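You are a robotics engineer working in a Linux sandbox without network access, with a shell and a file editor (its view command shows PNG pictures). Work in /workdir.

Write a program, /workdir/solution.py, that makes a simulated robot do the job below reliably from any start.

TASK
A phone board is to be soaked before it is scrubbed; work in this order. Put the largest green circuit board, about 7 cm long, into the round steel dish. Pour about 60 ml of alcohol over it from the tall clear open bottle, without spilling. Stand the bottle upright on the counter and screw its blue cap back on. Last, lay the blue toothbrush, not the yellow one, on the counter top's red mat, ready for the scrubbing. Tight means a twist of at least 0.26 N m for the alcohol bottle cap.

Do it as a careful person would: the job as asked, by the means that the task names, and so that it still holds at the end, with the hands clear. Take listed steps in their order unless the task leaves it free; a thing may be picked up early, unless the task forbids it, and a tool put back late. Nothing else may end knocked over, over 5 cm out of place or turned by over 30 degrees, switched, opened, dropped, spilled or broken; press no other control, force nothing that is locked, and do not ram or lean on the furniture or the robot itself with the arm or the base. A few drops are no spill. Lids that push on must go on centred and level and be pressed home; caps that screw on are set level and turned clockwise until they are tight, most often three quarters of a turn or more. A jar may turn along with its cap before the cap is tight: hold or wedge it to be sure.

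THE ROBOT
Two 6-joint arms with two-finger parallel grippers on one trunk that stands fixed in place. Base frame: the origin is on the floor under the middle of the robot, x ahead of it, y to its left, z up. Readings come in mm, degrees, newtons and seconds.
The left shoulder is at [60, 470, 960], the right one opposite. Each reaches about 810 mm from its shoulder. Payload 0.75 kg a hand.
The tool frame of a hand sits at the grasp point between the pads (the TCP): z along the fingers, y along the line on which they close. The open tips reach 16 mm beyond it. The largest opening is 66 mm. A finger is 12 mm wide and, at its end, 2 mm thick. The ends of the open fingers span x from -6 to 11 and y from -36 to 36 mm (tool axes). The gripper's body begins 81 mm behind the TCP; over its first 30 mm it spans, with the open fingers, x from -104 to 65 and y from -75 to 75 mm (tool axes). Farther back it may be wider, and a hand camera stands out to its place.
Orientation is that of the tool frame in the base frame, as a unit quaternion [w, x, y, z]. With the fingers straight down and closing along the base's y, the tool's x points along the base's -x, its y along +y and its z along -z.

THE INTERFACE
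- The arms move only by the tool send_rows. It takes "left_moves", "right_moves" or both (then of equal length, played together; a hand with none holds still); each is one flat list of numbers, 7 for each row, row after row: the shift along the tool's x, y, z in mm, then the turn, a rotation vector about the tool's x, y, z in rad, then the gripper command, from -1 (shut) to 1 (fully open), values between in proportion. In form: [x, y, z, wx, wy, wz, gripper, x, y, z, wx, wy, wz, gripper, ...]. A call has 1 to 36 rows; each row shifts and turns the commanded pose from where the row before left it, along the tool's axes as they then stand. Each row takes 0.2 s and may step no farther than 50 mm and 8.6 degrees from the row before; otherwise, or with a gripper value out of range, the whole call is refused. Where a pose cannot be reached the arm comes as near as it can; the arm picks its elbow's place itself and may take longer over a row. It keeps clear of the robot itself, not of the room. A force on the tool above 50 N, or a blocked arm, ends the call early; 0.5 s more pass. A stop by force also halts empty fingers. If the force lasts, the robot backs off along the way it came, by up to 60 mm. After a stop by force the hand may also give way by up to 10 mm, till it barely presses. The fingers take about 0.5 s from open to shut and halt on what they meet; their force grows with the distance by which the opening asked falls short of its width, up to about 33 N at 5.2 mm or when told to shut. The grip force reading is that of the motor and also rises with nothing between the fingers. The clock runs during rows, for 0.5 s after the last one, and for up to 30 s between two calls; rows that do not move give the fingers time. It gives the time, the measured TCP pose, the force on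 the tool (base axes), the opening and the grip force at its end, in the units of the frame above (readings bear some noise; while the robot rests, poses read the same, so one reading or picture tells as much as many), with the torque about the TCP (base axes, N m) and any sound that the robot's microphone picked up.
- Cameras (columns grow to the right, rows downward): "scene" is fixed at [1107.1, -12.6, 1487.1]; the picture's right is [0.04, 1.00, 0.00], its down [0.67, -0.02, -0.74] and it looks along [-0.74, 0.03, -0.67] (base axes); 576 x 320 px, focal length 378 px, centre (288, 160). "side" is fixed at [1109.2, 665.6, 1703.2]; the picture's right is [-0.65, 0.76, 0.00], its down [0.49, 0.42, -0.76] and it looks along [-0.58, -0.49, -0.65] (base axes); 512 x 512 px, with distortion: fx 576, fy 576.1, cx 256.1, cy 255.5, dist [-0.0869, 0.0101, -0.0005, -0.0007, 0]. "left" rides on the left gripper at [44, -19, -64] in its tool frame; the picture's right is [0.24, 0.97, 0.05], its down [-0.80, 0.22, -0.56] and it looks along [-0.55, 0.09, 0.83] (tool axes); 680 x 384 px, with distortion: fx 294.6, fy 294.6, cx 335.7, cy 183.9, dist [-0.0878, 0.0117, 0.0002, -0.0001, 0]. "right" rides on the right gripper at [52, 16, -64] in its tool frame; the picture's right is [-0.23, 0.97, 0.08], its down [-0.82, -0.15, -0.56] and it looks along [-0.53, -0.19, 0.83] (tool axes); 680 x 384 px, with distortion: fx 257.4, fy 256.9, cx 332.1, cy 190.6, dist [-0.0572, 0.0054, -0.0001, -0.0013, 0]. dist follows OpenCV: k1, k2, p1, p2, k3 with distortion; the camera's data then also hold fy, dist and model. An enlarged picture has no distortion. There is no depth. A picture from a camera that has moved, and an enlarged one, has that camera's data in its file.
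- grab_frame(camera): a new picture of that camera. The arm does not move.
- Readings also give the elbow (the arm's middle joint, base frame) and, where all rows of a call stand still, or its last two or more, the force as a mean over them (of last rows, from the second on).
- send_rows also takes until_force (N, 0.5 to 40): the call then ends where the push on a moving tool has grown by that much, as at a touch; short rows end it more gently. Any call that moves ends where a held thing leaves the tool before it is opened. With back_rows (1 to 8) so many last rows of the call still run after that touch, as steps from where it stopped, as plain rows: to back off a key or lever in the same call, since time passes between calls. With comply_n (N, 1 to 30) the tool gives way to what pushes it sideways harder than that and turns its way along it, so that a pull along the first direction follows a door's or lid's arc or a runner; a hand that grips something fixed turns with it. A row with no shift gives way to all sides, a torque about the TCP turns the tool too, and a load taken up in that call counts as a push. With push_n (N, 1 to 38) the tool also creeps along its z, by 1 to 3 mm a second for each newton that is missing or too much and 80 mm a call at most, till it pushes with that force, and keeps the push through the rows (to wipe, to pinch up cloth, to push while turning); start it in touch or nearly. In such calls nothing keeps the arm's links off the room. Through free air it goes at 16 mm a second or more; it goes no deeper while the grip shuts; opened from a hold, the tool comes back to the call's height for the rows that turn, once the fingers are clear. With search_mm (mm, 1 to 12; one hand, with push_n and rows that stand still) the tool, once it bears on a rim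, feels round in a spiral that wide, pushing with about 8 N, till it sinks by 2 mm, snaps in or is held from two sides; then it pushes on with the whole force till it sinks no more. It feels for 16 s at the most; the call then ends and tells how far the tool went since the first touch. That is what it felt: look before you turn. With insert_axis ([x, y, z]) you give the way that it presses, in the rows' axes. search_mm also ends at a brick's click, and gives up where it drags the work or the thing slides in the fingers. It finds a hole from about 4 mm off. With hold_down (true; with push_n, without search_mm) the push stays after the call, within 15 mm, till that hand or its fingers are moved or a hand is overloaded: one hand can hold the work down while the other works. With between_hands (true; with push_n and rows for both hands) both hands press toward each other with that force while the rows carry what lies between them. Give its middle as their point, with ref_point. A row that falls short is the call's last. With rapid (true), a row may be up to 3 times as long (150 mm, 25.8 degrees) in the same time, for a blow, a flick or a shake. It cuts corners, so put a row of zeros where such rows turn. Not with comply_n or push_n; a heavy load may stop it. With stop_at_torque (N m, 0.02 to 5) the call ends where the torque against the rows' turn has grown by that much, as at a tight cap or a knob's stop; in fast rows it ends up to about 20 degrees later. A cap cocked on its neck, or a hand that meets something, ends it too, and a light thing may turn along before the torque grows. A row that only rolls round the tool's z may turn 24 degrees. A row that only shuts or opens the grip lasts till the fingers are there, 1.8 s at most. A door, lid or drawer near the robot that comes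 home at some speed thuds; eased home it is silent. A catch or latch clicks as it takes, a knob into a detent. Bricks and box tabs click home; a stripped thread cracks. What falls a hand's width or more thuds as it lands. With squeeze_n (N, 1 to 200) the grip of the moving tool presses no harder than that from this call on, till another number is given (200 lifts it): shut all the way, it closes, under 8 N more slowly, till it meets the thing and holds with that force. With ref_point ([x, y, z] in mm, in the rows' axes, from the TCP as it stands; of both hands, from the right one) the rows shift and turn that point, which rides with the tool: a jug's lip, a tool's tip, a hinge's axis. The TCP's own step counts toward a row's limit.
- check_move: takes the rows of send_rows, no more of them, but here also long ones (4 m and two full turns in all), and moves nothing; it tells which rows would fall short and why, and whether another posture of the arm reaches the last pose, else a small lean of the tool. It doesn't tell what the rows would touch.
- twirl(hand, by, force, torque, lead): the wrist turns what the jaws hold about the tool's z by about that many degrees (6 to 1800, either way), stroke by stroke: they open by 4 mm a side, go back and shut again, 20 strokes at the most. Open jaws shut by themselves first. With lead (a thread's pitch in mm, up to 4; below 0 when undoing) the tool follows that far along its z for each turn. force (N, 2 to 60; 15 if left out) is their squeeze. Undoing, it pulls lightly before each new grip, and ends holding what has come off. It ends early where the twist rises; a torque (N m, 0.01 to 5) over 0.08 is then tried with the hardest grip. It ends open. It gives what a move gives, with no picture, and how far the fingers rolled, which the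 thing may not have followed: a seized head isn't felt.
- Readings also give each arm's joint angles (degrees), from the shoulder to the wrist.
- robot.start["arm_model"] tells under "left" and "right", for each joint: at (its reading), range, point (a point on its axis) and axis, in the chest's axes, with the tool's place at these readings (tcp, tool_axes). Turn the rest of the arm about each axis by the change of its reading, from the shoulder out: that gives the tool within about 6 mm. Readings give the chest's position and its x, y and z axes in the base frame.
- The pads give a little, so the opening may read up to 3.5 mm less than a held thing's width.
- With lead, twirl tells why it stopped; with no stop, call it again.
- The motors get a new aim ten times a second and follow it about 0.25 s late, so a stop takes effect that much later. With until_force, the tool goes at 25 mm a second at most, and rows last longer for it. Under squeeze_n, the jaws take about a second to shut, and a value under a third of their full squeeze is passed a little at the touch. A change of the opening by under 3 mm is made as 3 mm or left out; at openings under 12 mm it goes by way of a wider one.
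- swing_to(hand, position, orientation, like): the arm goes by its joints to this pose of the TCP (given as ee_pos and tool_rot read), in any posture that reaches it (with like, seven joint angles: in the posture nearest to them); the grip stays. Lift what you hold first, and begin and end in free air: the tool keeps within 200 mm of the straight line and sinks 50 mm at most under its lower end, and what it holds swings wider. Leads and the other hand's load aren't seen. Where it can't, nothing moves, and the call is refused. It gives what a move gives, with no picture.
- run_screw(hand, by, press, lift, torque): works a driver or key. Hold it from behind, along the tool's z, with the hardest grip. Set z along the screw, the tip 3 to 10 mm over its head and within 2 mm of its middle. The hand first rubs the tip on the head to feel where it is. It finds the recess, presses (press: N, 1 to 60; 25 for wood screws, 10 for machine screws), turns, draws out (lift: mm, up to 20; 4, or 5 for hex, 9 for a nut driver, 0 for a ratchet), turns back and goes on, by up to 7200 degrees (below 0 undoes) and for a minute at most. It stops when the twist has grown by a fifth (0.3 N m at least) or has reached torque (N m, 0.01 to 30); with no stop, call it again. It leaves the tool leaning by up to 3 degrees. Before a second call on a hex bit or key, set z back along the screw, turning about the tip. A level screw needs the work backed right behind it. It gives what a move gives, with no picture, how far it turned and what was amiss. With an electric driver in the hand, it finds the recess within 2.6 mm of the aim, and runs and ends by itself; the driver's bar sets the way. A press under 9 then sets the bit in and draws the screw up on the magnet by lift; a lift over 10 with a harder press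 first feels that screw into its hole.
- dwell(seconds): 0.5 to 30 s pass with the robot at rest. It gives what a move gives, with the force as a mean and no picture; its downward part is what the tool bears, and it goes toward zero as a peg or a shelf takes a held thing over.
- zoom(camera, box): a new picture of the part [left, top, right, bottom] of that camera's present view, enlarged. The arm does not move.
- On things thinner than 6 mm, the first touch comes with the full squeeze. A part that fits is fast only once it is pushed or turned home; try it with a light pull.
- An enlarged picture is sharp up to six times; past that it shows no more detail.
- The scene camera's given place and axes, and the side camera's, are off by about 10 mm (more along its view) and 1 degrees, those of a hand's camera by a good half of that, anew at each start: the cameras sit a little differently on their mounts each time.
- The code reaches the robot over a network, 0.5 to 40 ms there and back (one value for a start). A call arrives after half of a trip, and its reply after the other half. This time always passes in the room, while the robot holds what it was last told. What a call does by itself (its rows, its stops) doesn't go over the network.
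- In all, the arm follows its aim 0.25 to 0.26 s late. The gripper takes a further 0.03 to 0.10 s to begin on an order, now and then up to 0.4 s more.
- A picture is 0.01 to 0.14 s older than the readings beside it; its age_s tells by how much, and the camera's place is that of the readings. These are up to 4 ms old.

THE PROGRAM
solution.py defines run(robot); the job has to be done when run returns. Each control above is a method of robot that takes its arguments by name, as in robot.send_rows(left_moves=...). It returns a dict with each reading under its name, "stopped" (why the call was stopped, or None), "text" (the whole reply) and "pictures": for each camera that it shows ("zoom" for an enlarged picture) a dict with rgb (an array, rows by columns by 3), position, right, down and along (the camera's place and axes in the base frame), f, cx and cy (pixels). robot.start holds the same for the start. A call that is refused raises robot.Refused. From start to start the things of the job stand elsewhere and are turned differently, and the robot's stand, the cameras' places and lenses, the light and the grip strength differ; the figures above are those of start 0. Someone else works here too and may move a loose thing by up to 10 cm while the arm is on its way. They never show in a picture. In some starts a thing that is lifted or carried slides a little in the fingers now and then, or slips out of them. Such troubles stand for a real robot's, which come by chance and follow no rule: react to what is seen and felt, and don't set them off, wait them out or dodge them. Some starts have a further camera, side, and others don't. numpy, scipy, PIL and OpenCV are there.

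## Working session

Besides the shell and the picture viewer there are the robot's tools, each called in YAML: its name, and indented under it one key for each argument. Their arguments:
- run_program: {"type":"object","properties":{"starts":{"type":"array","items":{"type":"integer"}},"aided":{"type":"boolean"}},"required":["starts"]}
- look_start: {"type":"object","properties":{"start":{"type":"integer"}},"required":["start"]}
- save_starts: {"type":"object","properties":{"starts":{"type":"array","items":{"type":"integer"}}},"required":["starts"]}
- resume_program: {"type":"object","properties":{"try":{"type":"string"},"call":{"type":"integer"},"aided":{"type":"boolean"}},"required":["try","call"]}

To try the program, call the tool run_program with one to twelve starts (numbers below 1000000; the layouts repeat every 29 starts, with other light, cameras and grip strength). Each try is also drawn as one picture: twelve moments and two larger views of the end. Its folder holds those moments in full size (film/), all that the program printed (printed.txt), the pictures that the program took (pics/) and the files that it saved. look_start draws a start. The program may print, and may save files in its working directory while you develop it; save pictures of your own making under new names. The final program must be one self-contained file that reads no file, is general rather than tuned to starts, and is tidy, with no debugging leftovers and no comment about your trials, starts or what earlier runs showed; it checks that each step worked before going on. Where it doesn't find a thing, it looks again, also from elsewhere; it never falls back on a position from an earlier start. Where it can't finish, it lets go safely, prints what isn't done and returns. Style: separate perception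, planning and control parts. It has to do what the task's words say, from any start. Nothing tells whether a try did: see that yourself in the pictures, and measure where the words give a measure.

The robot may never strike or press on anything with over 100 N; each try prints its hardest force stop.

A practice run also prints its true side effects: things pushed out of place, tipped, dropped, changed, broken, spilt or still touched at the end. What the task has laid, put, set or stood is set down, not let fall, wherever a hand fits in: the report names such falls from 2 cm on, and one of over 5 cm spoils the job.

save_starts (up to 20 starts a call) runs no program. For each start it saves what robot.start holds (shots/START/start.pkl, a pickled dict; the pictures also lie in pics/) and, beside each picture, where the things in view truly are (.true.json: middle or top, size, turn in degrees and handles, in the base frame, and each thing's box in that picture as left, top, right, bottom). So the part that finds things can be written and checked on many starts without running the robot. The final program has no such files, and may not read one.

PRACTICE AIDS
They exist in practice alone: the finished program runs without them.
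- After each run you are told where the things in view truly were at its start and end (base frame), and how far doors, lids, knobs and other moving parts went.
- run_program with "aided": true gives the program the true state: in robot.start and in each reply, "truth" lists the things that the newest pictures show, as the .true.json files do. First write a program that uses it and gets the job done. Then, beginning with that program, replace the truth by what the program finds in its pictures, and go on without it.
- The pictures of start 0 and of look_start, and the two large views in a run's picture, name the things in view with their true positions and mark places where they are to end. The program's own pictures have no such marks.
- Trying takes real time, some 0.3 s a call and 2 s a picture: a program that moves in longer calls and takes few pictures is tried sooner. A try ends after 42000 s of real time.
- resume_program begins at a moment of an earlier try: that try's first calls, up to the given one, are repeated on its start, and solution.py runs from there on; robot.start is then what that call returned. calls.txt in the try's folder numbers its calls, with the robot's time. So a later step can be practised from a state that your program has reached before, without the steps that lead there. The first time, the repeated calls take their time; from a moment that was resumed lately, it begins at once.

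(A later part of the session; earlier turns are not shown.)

```bash
cd /workdir && sed -n 1,760p solution.py
```

```text
"""Soak a phone board: board into the dish, alcohol over it, cap on, brush on the mat.

Both hand cameras first survey the counter, which calibrates the soft arms and finds the things.
Each thing is looked at again before it is touched. The alcohol is poured in parts, with the
level in the bottle read in between, and one hand holds the bottle while the other caps it.

The file has five parts: arm models, perception, planning, control and the job itself.
Lengths are in mm, angles in degrees and poses are 4 x 4 matrices in the base frame.
"""
import itertools
from contextlib import suppress
from dataclasses import dataclass, field, replace
from functools import cached_property, lru_cache

import cv2
import numpy as np
from scipy import ndimage, sparse
from scipy.optimize import brentq, least_squares
from scipy.sparse.csgraph import connected_components
from scipy.spatial import cKDTree
from scipy.spatial.transform import Rotation

HANDS = ("left", "right")
UP = np.array([0.0, 0.0, 1.0])


class Trouble(Exception):
    """A step went wrong and may be tried again."""


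# ======================================================================================
# Geometry and arm models
# ======================================================================================

def rot(axis, degrees):
    """Rotation about the x, y or z axis."""
    c, s = np.cos(np.radians(degrees)), np.sin(np.radians(degrees))
    if axis == "x":
        return np.array([[1, 0, 0], [0, c, -s], [0, s, c]])
    if axis == "y":
        return np.array([[c, 0, s], [0, 1, 0], [-s, 0, c]])
    return np.array([[c, -s, 0], [s, c, 0], [0, 0, 1]])


def from_rotvec(degrees):
    return cv2.Rodrigues(np.radians(np.asarray(degrees, float)))[0]


def to_rotvec(matrix):
    return Rotation.from_matrix(matrix).as_rotvec(degrees=True)


def pose(turn=None, place=(0, 0, 0)):
    result = np.eye(4)
    if turn is not None:
        result[:3, :3] = turn
    result[:3, 3] = place
    return result


def inverse(frame):
    return pose(frame[:3, :3].T, -frame[:3, :3].T @ frame[:3, 3])


def apply(frame, points):
    return np.asarray(points, float) @ frame[:3, :3].T + frame[:3, 3]


def shifted(frame, shift):
    return pose(frame[:3, :3], frame[:3, 3] + shift)


def norm(vectors):
    return np.linalg.norm(vectors, axis=-1)


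def unit(vectors):
    return vectors / np.maximum(norm(vectors), 1e-9)[..., None]


def heading(vector):
    return np.degrees(np.arctan2(vector[1], vector[0]))


def wrap(degrees):
    return (degrees + 180) % 360 - 180


def apart(a, b):
    """Distance and angle between two poses."""
    return norm(a[:3, 3] - b[:3, 3]), norm(to_rotvec(a[:3, :3] @ b[:3, :3].T))


def lean_of(frame):
    """How far a frame's z is from upright."""
    return np.degrees(np.arccos(np.clip(frame[2, 2], -1, 1)))


def levelled(frame, z):
    """A frame set upright, the shortest way, at a height."""
    turn = from_rotvec(lean_of(frame) * unit(np.cross(frame[:3, 2], UP)))
    return pose(turn @ frame[:3, :3], [*frame[:2, 3], z])


def between(a, b, mm, degrees):
    """Evenly spaced poses after a, up to and including b."""
    distance, angle = apart(a, b)
    count = int(max(distance / mm, angle / degrees)) + 1
    turn = to_rotvec(b[:3, :3] @ a[:3, :3].T)
    return [pose(from_rotvec(turn * f) @ a[:3, :3], a[:3, 3] + f * (b[:3, 3] - a[:3, 3]))
            for f in np.arange(1, count + 1) / count]


class ArmModel:
    """Kinematics of one arm. With errors of zero it gives the pose as the motors read it.

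    The errors are: joint offsets (6), joint sag per N m (4), the camera's shift and turn
    on its bracket (6), the shoulder's shift (3) and tilt (2), and link lengths (2).
    """

    ERROR_SIZES = np.r_[1, 0.6, 0.6, 3, 3, 3, 0.04, 0.12, 0.15, 0.15, 4, 4, 7, 0.4, 0.4, 0.4,
                        1.5, 1.5, 1.5, 0.1, 0.1, 0.7, 0.7]
    MOVING = [0, 1, 3, 4, 5, 6]
    TOOL_AXES = rot("y", 90)

    def __init__(self, start, hand, errors=None):
        model = start["arm_model"][hand]
        points = np.array(model["point"])[self.MOVING]
        upper = points[2] - points[1]
        errors = np.zeros(len(self.ERROR_SIZES)) if errors is None else errors
        self.mirror = np.sign(model["axis"][0][2])
        self.limits = np.array(model["range"])[self.MOVING]
        self.crank = np.degrees(np.arccos(unit(upper)[2])) - model["at"][1]
        self.upper = norm(upper) + errors[21]
        self.fore = norm(points[4] - points[2]) + errors[22]
        self.hand = norm(model["tcp"] - points[4])
        self.shoulder = points[1] + np.round(start["chest position"]) + errors[16:19]
        self.tilt = from_rotvec([*errors[19:21], 0])
        self.offset = errors[:6]
        self.sag = np.r_[0, errors[6:10], 0]
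        tool = pose(Rotation.from_matrix(np.transpose(model["tool_axes"])).as_matrix(),
                    model["tcp"] + np.round(start["chest position"]))
        self.mount = (inverse(tool) @ picture_pose(start["pictures"][hand])
                      @ pose(from_rotvec(errors[13:16]), errors[10:13]))

    def torques(self, q, load=0.0):
        """Gravity's torque on each joint in N m, with a load in N at the TCP."""
        upper, fore = np.sin(np.radians([q[1] + self.crank, q[1] + q[2]]))
        wrist = rot("y", q[1] + q[2] - 90) @ rot("x", self.mirror * q[3])
        hand = np.cross(wrist @ rot("y", q[4])[:, 0], -(0.75 + 0.2 * load) * UP)
        elbow = hand[1] + (3.8 + 0.3 * load) * fore
        return np.array([0, elbow + (6.1 + 0.3 * load) * upper, elbow,
                         self.mirror * hand @ wrist[:, 0], hand @ wrist[:, 1], 0])

    def _drift(self, q):
        """How far each joint truly stands from its reading."""
        return self.offset + self.sag * self.torques(q)

    def links(self, q):
        """Elbow, wrist and tool pose at joint readings q."""
        q = q + self._drift(q)
        plane = self.tilt @ rot("z", self.mirror * q[0])
        elbow = self.shoulder + self.upper * plane @ rot("y", q[1] + self.crank)[:, 2]
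        fore = plane @ rot("y", q[1] + q[2] - 90)
        wrist = elbow + self.fore * fore[:, 0]
        turn = (fore @ rot("x", self.mirror * q[3]) @ rot("y", q[4])
                @ rot("x", self.mirror * q[5]) @ self.TOOL_AXES)
        return elbow, wrist, pose(turn, wrist + self.hand * turn[:, 2])

    def tool(self, q):
        return self.links(q)[2]

    def camera(self, q):
        return self.tool(q) @ self.mount

    def postures(self, tool):
        """The joint readings (two wrist postures) that put the tool at this pose."""
        wrist = self.tilt.T @ (tool[:3, 3] - self.hand * tool[:3, 2] - self.shoulder)
        reach = norm(wrist)
        if not 100 < reach < self.upper + self.fore:
            return []
        a, b = self.upper, self.fore
        bend = np.degrees(np.arccos((reach ** 2 - a * a - b * b) / (2 * a * b)))
        lean = np.degrees(np.arccos(wrist[2] / reach)
                          - np.arccos((a * a + reach ** 2 - b * b) / (2 * a * reach)))
        fore = self.tilt @ rot("z", heading(wrist)) @ rot("y", lean + bend - 90)
        rest = fore.T @ tool[:3, :3] @ self.TOOL_AXES.T
        found = []
        for sign in (1, -1):
            roll = heading([-sign * rest[2, 0], sign * rest[1, 0]])
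            pitch = sign * np.degrees(np.arccos(np.clip(rest[0, 0], -1, 1)))
            twist = heading([sign * rest[0, 2], sign * rest[0, 1]])
            q = np.array([self.mirror * heading(wrist), lean - self.crank, bend + self.crank,
                          self.mirror * roll, pitch, self.mirror * twist])
            found.append(q - self._drift(q - self.offset))
        return found

    def slack(self, q):
        """Degrees left to the nearest joint limit; a nearly straight elbow counts as one."""
        return min(np.min(q - self.limits[:, 0]), np.min(self.limits[:, 1] - q), q[2] - 26)

    def solve(self, tool, near):
        """The allowed posture for this pose that is nearest to another, or None."""
        allowed = [q for q in self.postures(tool) if self.slack(q) > 2]
        return min(allowed, key=lambda q: np.abs(q - near).sum(), default=None)


def picture_pose(picture):
    axes = np.transpose([picture["right"], picture["down"], picture["along"]])
    return pose(Rotation.from_matrix(axes).as_matrix(), picture["position"])


def pointing(azimuth, dip, roll=0.0):
    """Tool orientation: fingers toward an azimuth, dipped below level, rolled about z."""
    return rot("z", azimuth) @ rot("y", 90 + dip) @ rot("z", roll)


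def circle(radius, z, count=48):
    angles = np.linspace(0, 2 * np.pi, count, endpoint=False)
    return np.c_[radius * np.cos(angles), radius * np.sin(angles), np.full(count, z)]


def box(xs, ys, zs):
    return np.array(list(itertools.product(xs, ys, zs)), float)


def wire(corners, step):
    """Points along the twelve edges of a box or wedge, at most a step apart."""
    edges = [(corners[i], corners[i | bit]) for i in range(8) for bit in (1, 2, 4) if not i & bit]
    return np.vstack([np.linspace(a, b, int(norm(b - a) / step) + 2) for a, b in edges])


def finger_parts(gap):
    """The two wedge-shaped fingers in the tool frame."""
    wedge = np.vstack([box((-3, 9), (0, 2.5), [16]), box((-22, 22), (5, 26), [-40])])
    return [(wedge + [0, gap / 2, 0]) * [1, side, 1] for side in (1, -1)]


def body_parts(gap, camera):
    """Finger roots, rail, motor, bracket and camera of a hand, as boxes in the tool frame."""
    root = box((-22, 22), (gap / 2 + 5, gap / 2 + 30), (-73, -40))
    return [root, root * [1, -1, 1], box((-28, 28), (-78, 78), (-97, -73)),
            box((-38, 30), (-32, 32), (-200, -97)), box((-106, -35), (-25, 25), (-138, -93)),
            box((-10, 17), (-13, 13), (-26, -2)) + camera]


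# ======================================================================================
# Perception: pictures and self-calibration
# ======================================================================================

class View:
    """A picture with the pose of its camera."""

    def __init__(self, picture, frame, hand=None, q=None, gap=0.0):
        self.rgb = picture["rgb"]
        self.size = np.array(self.rgb.shape[1::-1])
        self.focal = np.array([picture["f"], picture.get("fy", picture["f"])])
        self.centre = np.array([picture["cx"], picture["cy"]]) - 0.5
        self.dist = np.array(picture.get("dist", np.zeros(5)), float)
        self.frame = frame
        self.hand, self.q, self.gap = hand, q, gap
        self.blockers = []

    @property
    def eye(self):
        return self.frame[:3, 3]

    def project(self, points):
        """Pixels of base-frame points; far outside the picture for those out of sight."""
        local = (np.asarray(points, float) - self.eye) @ self.frame[:3, :3]
        depth = np.maximum(local[..., 2], 1e-3)
        x, y = local[..., 0] / depth, local[..., 1] / depth
        k1, k2, p1, p2, k3 = self.dist[:5]
        r2 = np.minimum(x * x + y * y, 6)
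        radial = 1 + r2 * (k1 + r2 * (k2 + r2 * k3))
        bent = np.stack([x * radial + 2 * p1 * x * y + p2 * (r2 + 2 * x * x),
                         y * radial + 2 * p2 * x * y + p1 * (r2 + 2 * y * y)], -1)
        return np.where(r2[..., None] < 6, bent * self.focal + self.centre, -1e4)

    def slopes(self, pixels):
        """Undistorted (x / z, y / z) of pixels."""
        matrix = np.r_[np.c_[np.diag(self.focal), self.centre], [[0, 0, 1]]]
        pixels = np.asarray(pixels, float)
        flat = cv2.undistortPointsIter(pixels.reshape(-1, 1, 2), matrix, self.dist, None, None,
                                       (cv2.TERM_CRITERIA_COUNT, 12, 0))
        return flat.reshape(pixels.shape)

    @cached_property
    def hidden(self):
        """Mask of the pixels that the blockers (hands and what they hold) cover."""
        mask = np.zeros(self.rgb.shape[:2], np.uint8)
        for points in self.blockers:
            pixels = self.project(points)
            pixels = pixels[pixels[:, 0] > -1e4].astype(np.int32)
            if len(pixels) > 2:
                cv2.fillConvexPoly(mask, cv2.convexHull(pixels), 1)
        reach = 2 * int(0.018 * self.focal[0]) + 1
        return cv2.dilate(mask, np.ones((reach, reach), np.uint8)) > 0

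    @cached_property
    def white(self):
        """The log colour of the light greys in the picture."""
        shown = np.log(self.rgb[~self.hidden][::7] + 10.0)
        greys = shown[(np.ptp(shown, axis=1) < 0.35) & (shown.max(1) < np.log(262))]
        greys = greys if len(greys) > 50 else np.full((1, 3), np.log(200))
        light = greys.mean(1)
        return np.median(greys[light > np.percentile(light, 90) - 0.35], axis=0)

    def sample(self, cue, pixels):
        """A cue's values at a grid of pixels; NaN where nothing is seen."""
        if not pixels.size:
            return np.zeros(pixels.shape[:2])
        return cv2.remap(cue_picture(self, cue), pixels.astype(np.float32), None, cv2.INTER_LINEAR,
                         borderValue=np.nan)


@lru_cache(maxsize=26)
def cue_picture(view, cue):
    """A picture of one quality, free of colour cast and exposure; NaN where hidden."""
    logs = np.log(cv2.GaussianBlur(view.rgb.astype(np.float32), (0, 0), 0.6) + 10)
    r, g, b = cv2.split(logs - view.white.astype(np.float32))
    dark, scale = -(r + g + b) / 3, float(np.sqrt(view.focal[0] / 280))

    def edge():
        slope = np.hypot(*np.gradient(cv2.GaussianBlur(dark, (0, 0), 0.7 * scale)))
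        return ramp(slope * scale, 0.015, 0.05)

    def cover():
        return np.max([ramp(dark, 0.3, 0.5), ramp(np.ptp([r, g, b], axis=0), 0.12, 0.2), edge()], 0)

    picture = {"dark": lambda: dark, "edge": edge, "cover": cover,
               "blueness": lambda: np.minimum(b - r, 2 * (b - g)),
               "blue": lambda: ramp(np.minimum(b - r, 2 * (b - g)), 0.1, 0.4),
               "red": lambda: ramp(r - g - 0.3 * np.maximum(g - b, 0), 0.27, 0.42),
               "circuit": lambda: cover() * ramp(g - np.maximum(r, b), -0.3, -0.15)}[cue]()
    return np.where(view.hidden, np.float32("nan"), picture)


def ramp(values, low, high):
    return np.clip((values - low) / (high - low), 0, 1)


def match_features(views):
    """Features seen in several views, as (view index, feature index, slopes) arrays."""
    sift = cv2.SIFT_create(1500, contrastThreshold=0.012, enable_precise_upscale=True)
    slopes, codes = [], []
    for view in views:
        keys, code = sift.detectAndCompute(cv2.cvtColor(view.rgb, cv2.COLOR_RGB2GRAY), None)
        slopes.append(view.slopes([key.pt for key in keys]) if keys else np.zeros((0, 2)))
        codes.append(np.sqrt(code / code.sum(1, keepdims=True)) if keys else None)
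    first = np.cumsum([0] + [len(s) for s in slopes])
    links = [np.zeros((0, 2), int)]
    for i, j in itertools.combinations(range(len(views)), 2):
        if min(len(slopes[i]), len(slopes[j])) < 15:
            continue
        distance = 2 - 2 * codes[i] @ codes[j].T
        best = distance.argmin(1)
< truncated lines 358-456 >
...=============
# Perception: finding the things
# ======================================================================================
# A thing's frame has its origin in the middle of its underside, z up and x along its length.

BOARD_HALF_WIDTH, SHIELD_HEIGHT = 21.2, 2.2
# The bright shield frame that stands on the board, as one line.
SHIELD = np.array([(-19.3, -4.5), (-25.3, -3.9), (-24.7, 17.5), (32.3, 15.9), (31.1, -3.9),
                   (5.7, -3.8), (4.8, -15.6), (-20, -15.5), (-19.3, -4.5), (-9.4, -5), (-9, 16.8)])
DISH_RADIUS, DISH_HEIGHT, DISH_FLOOR = 49.0, 42.0, 4.0
CAP_RADIUS, CAP_HEIGHT = 15.0, 16.0
BOTTLE_RADIUS, BOTTLE_HEIGHT, BOTTLE_WALL, NECK_RADIUS = 28.8, 148.0, 0.8, 11.8
BOTTLE_PROFILE = ([0, 96, 100, 105, 110, 120, 125, 128, 148],
                  [28.8, 28.8, 28.2, 26.3, 23, 16, 12.9, 11.9, 11.8])
LOW_STRIPE, TOP_STRIPE, NECK_RING, RING_RADIUS = (30.9, 35.1), (86.4, 90.5), (130.9, 132.6), 14.4
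MAT_THICKNESS = 2.0
BRUSH_PROFILE = ([-92, -85, -68, -55, -30, 0, 60, 80, 92], [2, 6, 6, 3.2, 3.5, 7, 6.5, 4, 1.5])


def band(u, v, *limits):
    """Mask of the rings between successive pairs of radii."""
    return np.searchsorted(limits, np.hypot(u, v), side="right") % 2 == 1


def slab(u, v, half_length, half_width):
    return (np.abs(u) < half_length) & (np.abs(v) < half_width)


def brush_shape(u, v, margin):
    return slab(u, v, 92 + margin, np.interp(u, *BRUSH_PROFILE) + margin)


def board_shape(u, v, margin):
    """The board is a rectangle with two corners of one long side cut out."""
    return (slab(u + 1.5, v, 25 + margin, BOARD_HALF_WIDTH + margin)
            | slab(u - 1.5, v - 8, 32.5 + margin, 13.3 + margin))


def shield_points(step):
    """Points along the board's shield frame, and its direction at each."""
    shares = [np.arange(step / 2, norm(b - a), step) for a, b in zip(SHIELD, SHIELD[1:])]
    ways = np.repeat(unit(np.diff(SHIELD, axis=0)), [len(s) for s in shares], axis=0)
    starts = np.repeat(SHIELD[:-1], [len(s) for s in shares], axis=0)
    return starts + np.concatenate(shares)[:, None] * ways, ways


def pattern(name, u, v):
    """How a thing looks from above: layers of (height, cue, where it shows, where it doesn't)."""
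    if name == "cap":
        return [(CAP_HEIGHT, "blue", band(u, v, 0, 14), band(u, v, 17, 26))]
    if name == "dish":
        return [(DISH_HEIGHT, "edge", band(u, v, 47.5, 50), band(u, v, 42, 45, 53, 56))]
    if name == "bottle":
        return [(np.mean(TOP_STRIPE), "blue", band(u, v, 27.5, 30.5), band(u, v, 19, 23, 35, 39)),
                (np.mean(NECK_RING), "blue", band(u, v, 12, 15), band(u, v, 0, 8, 19, 22))]
    if name == "board":
        return [(2, "circuit", board_shape(u, v, 0), board_shape(u, v, 12) & ~board_shape(u, v, 2))]
    if name == "shield":
        shield = cKDTree(shield_points(0.5)[0])
        aside = shield.query(np.stack([u, v], -1), distance_upper_bound=4)[0]
        return [(SHIELD_HEIGHT, "dark", (aside > 1.6) & (aside < 3.2) & board_shape(u, v, -1),
                 aside < 0.7)]
    if name == "brush":
        return [(6, "blue", brush_shape(u, v, -0.5) & (u > -62),
                 brush_shape(u, v, 9) & ~brush_shape(u, v, 1.5))]
    return [(MAT_THICKNESS, "red", slab(u, v, 108, 52), slab(u, v, 120, 64) & ~slab(u, v, 110, 54))]


def arcs(eye, radius, z, inward, side=0):
    """Edge points of a level circle, each with a step along it and a step to its inner side.

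    A side of 1 keeps the part that faces the eye, and -1 the part that faces away.
    """
    outward = circle(1, 0, max(48, int(2 * radius)))
    points = radius * outward + z * UP
    keep = side * ((eye - points) * outward).sum(1) >= 0
    return np.stack([points, np.cross(UP, outward), inward[0] * outward + inward[1] * UP], 1)[keep]


def sides(xs, half_widths, z):
    """Edge points, as from arcs, of the two long sides of a flat thing."""
    return np.array([[[x, side * half, z], [1, 0, 0], [0, -side, 0]]
                     for x, half in zip(xs, half_widths) for side in (1, -1)])


def disc_outline(eye, radius, bottom, top):
    near, far = (bottom, top) if eye[2] > top else (top, bottom)
    return np.vstack([arcs(eye, radius, near, (-1, 0), 1), arcs(eye, radius, far, (-1, 0), -1)])


def outline(name, eye):
    """The edges of a thing as seen from an eye in its frame, and the cue that rises inward."""
    if name == "cap":
        return "blueness", disc_outline(eye, CAP_RADIUS, 0, CAP_HEIGHT - 0.5)
    if name == "cap top":
        return "blueness", arcs(eye, CAP_RADIUS, CAP_HEIGHT - 0.5, (-1, 0), -1)
    if name == "dish":
        return "dark", arcs(eye, DISH_RADIUS, DISH_HEIGHT, (0, 0))
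    if name == "neck":
        return "blueness", disc_outline(eye, RING_RADIUS, *NECK_RING)
    if name == "bottle":
        ring = disc_outline(eye, RING_RADIUS, *NECK_RING)
        if eye[2] < TOP_STRIPE[1]:
            share = (TOP_STRIPE[1] + 2 - eye[2]) / (NECK_RING[0] - eye[2])
            ring = ring[norm((eye + share * (ring[:, 0] - eye))[:, :2]) > BOTTLE_RADIUS]
        return "blueness", np.vstack([
            arcs(eye, BOTTLE_RADIUS, LOW_STRIPE[0], (0, 1), 1),
            arcs(eye, BOTTLE_RADIUS, LOW_STRIPE[1], (0, -1), 1),
            arcs(eye, BOTTLE_RADIUS, TOP_STRIPE[0], (0, 1), 1),
            arcs(eye, BOTTLE_RADIUS, TOP_STRIPE[1], (0, -1), int(eye[2] < TOP_STRIPE[1])), ring])
    if name == "board":
        points, ways = (np.insert(part, 2, z, axis=1)
                        for part, z in zip(shield_points(5), (SHIELD_HEIGHT, 0)))
        frame = [np.stack([points + 0.7 * away, ways, away], 1)
                 for away in (np.cross(UP, ways), np.cross(ways, UP))]
        return "dark", np.vstack([*frame, sides(range(-21, 22, 3), [BOARD_HALF_WIDTH] * 15, 1)])
    xs = np.arange(-56, 84, 4)
    return "blueness", sides(xs, np.interp(xs, *BRUSH_PROFILE), 5)


def grid(low, high, step):
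    """Level grid of (x, y) over a rectangle."""
    return np.stack(np.meshgrid(*(np.arange(a, b, step) for a, b in zip(low, high)),
                                indexing="ij"), -1)


def overhead(views, cue, cells, z):
    """A cue's mean over the views on a level plane, as if seen from above, and where it is seen."""
    points = np.insert(cells.astype(float), 2, z, axis=-1)
    total, count = np.zeros((2, *cells.shape[:2]), np.float32)
    for view in views:
        values = view.sample(cue, view.project(points))
        total += np.nan_to_num(values)
        count += np.isfinite(values)
    return total / np.maximum(count, 1), count > 0


def search(name, views, z, low, high, yaws, step=2.0):
    """Where a thing that stands at height z best matches its pattern: (frame, score)."""
    reach = {"shield": 42, "brush": 104, "mat": 136}.get(name, 60)
    cells = grid(np.subtract(low, reach), np.add(high, reach), step)
    offsets = grid([-reach] * 2, [reach + 1] * 2, step)
    maps = [np.dstack(overhead(views, cue, cells, z + height))
            for height, cue, *_ in pattern(name, *offsets.T)]

    def mean_under(mask, seen, unseen):
        total, share = cv2.filter2D(seen.astype(np.float32), -1, mask / mask.sum()).T
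        return ((total + 0.3 * unseen * (1 - share)) / (0.3 + 0.7 * share)).T

    best = (None, -np.inf)
    inner = np.s_[int(reach / step):-int(reach / step)]
    for yaw in yaws:
        u, v = np.moveaxis(offsets @ rot("z", yaw)[:2, :2], -1, 0)
        score = np.sum([mean_under(on, seen, 0) - mean_under(off, seen, 1)
                        for seen, (*_, on, off) in zip(maps, pattern(name, u, v))], 0)[inner, inner]
        top = np.unravel_index(score.argmax(), score.shape)
        if score[top] > best[1]:
            best = pose(rot("z", yaw), [*cells[inner, inner][top], z]), score[top]
    return best


def trace_edges(name, view, frame, reach):
    """Look for a thing's edges within reach (mm) of where its frame puts them.

    Returns the edge points that were found, their pixels, the edges' normals in the picture
    and the number of points that were in sight.
    """
    cue, edges = outline(name, apply(inverse(frame), view.eye))
    pixels, along, inward = (view.project(apply(frame, edges[:, 0] + 0.1 * step))
                             for step in (0, edges[:, 1], edges[:, 2]))
    normals = unit((along - pixels) @ [[0, 1], [-1, 0]])
    sense = np.sign(((inward - pixels) * normals).sum(1, keepdims=True))
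    blur = max(1.0, view.focal[0] / 600)
    span = max(reach * view.focal[0] / norm(view.eye - frame[:3, 3]), 2 * blur)
    steps = np.linspace(-span, span, 41)
    ahead, behind = (view.sample(cue, pixels[:, None] + (steps + s)[:, None] * normals[:, None])
                     for s in (blur, -blur))
    rise = np.where(sense == 0, np.abs(ahead - behind), sense * (ahead - behind))
    in_sight = np.isfinite(rise).all(1)
    peak = (np.nan_to_num(rise) * (1 - 0.4 * (steps / span) ** 2)).argmax(1)
    around = np.take_along_axis(rise, np.clip(peak[:, None] + [-1, 0, 1], 0, 40), 1)
    found = np.isfinite(around).all(1) & (around[:, 1] > 0.07) & (peak % 40 > 0)
    return (edges[found, 0], (pixels + steps[peak, None] * normals)[found], normals[found],
            np.sum(in_sight | found))


def fit_outline(name, views, frame, doubt, reaches=(4, 2.5, 1.5), axes=np.eye(3)):
    """Move a thing's frame until its edges lie on those in the views.

    doubt tells how far the frame may be off along and about the given axes.
    Returns the new frame and the share of the edge points in sight that bear it out.
    """
    middle = apply(frame, [0, 0, 75 if name == "bottle" else 0])
    change, start = np.zeros(6), frame

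    def moved(change):
        shift, turn = (change * doubt).reshape(2, 3) @ axes.T
        return pose(from_rotvec(turn), middle + shift) @ shifted(start, -middle)

    def misses(change, traces):
        frame = moved(change)
        return np.concatenate([
            ((view.project(apply(frame, points)) - pixels) * normals).sum(1)
            / (0.4 + view.focal[0] * (0.001 + 0.3 / norm(view.eye - middle)))
            for view, (points, pixels, normals, _) in zip(views, traces)] + [change])

    for reach in reaches:
        traces = [trace_edges(name, view, moved(change), reach) for view in views]
        fit = least_squares(misses, change, args=(traces,), loss="cauchy", max_nfev=12)
        change = fit.x
    in_sight = max(sum(trace[3] for trace in traces), 24)
    return moved(change), np.sum(np.abs(fit.fun[:-6]) < 2) / in_sight


# How well a thing's pattern and its outline have to match.
LEAST_MATCH = {"board": (0.5, 0), "dish": (0.12, 0.75), "bottle": (0.35, 0.45),
               "cap": (0.55, 0.6), "brush": (0.45, 0.6), "mat": (0.5, 0)}
WORKSPACE = ((230, -560), (720, 540))


def locate(name, views, counter, near=None, reach=130, height_doubt=0.0):
    """The frame of a thing on the counter, near a place or anywhere; None if it isn't seen."""
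    low, high = WORKSPACE if near is None else (near[:2] - reach, near[:2] + reach)
    yaws = {"board": range(0, 360, 6), "brush": range(0, 360, 3), "mat": range(0, 180, 3)}
    frame, score = search(name, views, counter, low, high, yaws.get(name, [0]))
    support = 1.0
    if name not in ("mat", "board"):
        doubt = [2, 2, height_doubt, 0, 0, 4 * (name == "brush")]
        frame, support = fit_outline(name, views, frame, doubt)
    return frame if np.all(np.greater((score, support), LEAST_MATCH[name])) else None


def confirm(name, views, frame):
    """The refined frame of a thing that is still about where it was; otherwise None."""
    found, spare, reaches = frame, np.inf, (7, 3.5, 1.5)
    window = frame[2, 3], frame[:2, 3] - 16, frame[:2, 3] + 16
    if name == "board":
        found, score = search("shield", views, *window, range(0, 360, 3), 1.0)
        spare, reaches = score - 0.15, (2.5, 1.5)
    elif name == "cap":
        found, score = search("cap", views, *window, [heading(frame[:3, 0])])
        spare = score - 0.35
    doubt = [3, 3, 2 * (name in ("board", "bottle")), 0, 0, 4 * (name in ("board", "brush"))]
    found, support = fit_outline(name, views, found, doubt, reaches)
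    return found if spare > 0 and support > 0.5 else None


def centre_on_neck(view, bottle):
    """The bottle's frame, moved to where a close view shows its neck ring."""
    found, support = fit_outline("neck", [view], bottle, [3, 3, 0, 0, 0, 0], (7, 3.5, 1.5))
    return found if support > 0.4 else bottle


def cap_rise(view, cap):
    """How far the neck has pushed the cap up between the fingers; infinite if it is gone."""
    found, support = fit_outline("cap top", [view], cap, [0.5, 0.5, 4, 0, 0, 0], (6, 3, 1.5))
    return found[2, 3] - cap[2, 3] if support > 0.4 else np.inf


def in_fingers(name, views, frame, tool):
    """The frame of the held cap or bottle, which may have slid or swung; None if unsure."""
    guesses, doubt = [(0, 0)], [3, 2, 3, 0, 0, 0]
    if name == "bottle":
        guesses, doubt = itertools.product((0, 7, 14, 21, -7), (0, -8, 8)), [5, 1, 5, 0.7, 6, 0.7]
    _, support = fit_outline(name, views, frame, np.multiply(doubt, 0.02), [1.5], tool[:3, :3])
    fits = [(support + 0.05, support, frame)] if name == "bottle" else []
    for slide, swing in guesses:
        guess = tool @ pose(rot("y", swing)) @ inverse(tool) @ frame @ pose(None, -slide * UP)
        found, support = fit_outline(name, views, guess, doubt, (6, 3, 1.5), tool[:3, :3])
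        fits.append((support - min(0.02 * sum(apart(found, frame)), 0.12), support, found))
    _, support, found = max(fits, key=lambda fit: fit[0])
    return found if support > 0.55 else None


def disc_share(view, cue, middle, radius):
    """A cue's mean on a level disc, of which a third at least has to be in sight."""
    cells = grid([-radius] * 2, [radius + 1] * 2, 1)
    values, seen = (layer[norm(cells) < radius]
                    for layer in overhead([view], cue, cells + middle[:2], middle[2]))
    return values.sum() / max(seen.sum(), len(seen) / 3)


def board_in_dish(view, dish):
    """Whether the dish's smooth floor shows the board's many small parts."""
    return disc_share(view, "edge", apply(dish, DISH_FLOOR * UP), 22) > 0.5


def cap_on_neck(view, cap):
    """Whether the cap's full blue top shows, not just the neck's blue ring."""
    return disc_share(view, "blue", apply(cap, CAP_HEIGHT * UP), 9) > 0.75


def mat_share(view, brush):
    """How much of the ground round the brush's frame is the mat; NaN if too little shows."""
    cells = grid([-102, -22], [103, 23], 2)
    around = cells[~brush_shape(*np.moveaxis(cells, -1, 0), 9)]
    red = view.sample("red", view.project(apply(brush, np.insert(around, 2, 0, axis=1)))[None])
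    return np.nanmean(red) if np.isfinite(red).sum() > 80 else np.nan


def rough_counter_height(points):
    """The counter lies just under the level at which most feature points gather."""
    levels = np.arange(650, 900, 0.5)
    crowd = np.exp(-0.5 * ((points[:, 2:] - levels) / 2.5) ** 2).sum(0)
    return levels[crowd.argmax()] - 4
```

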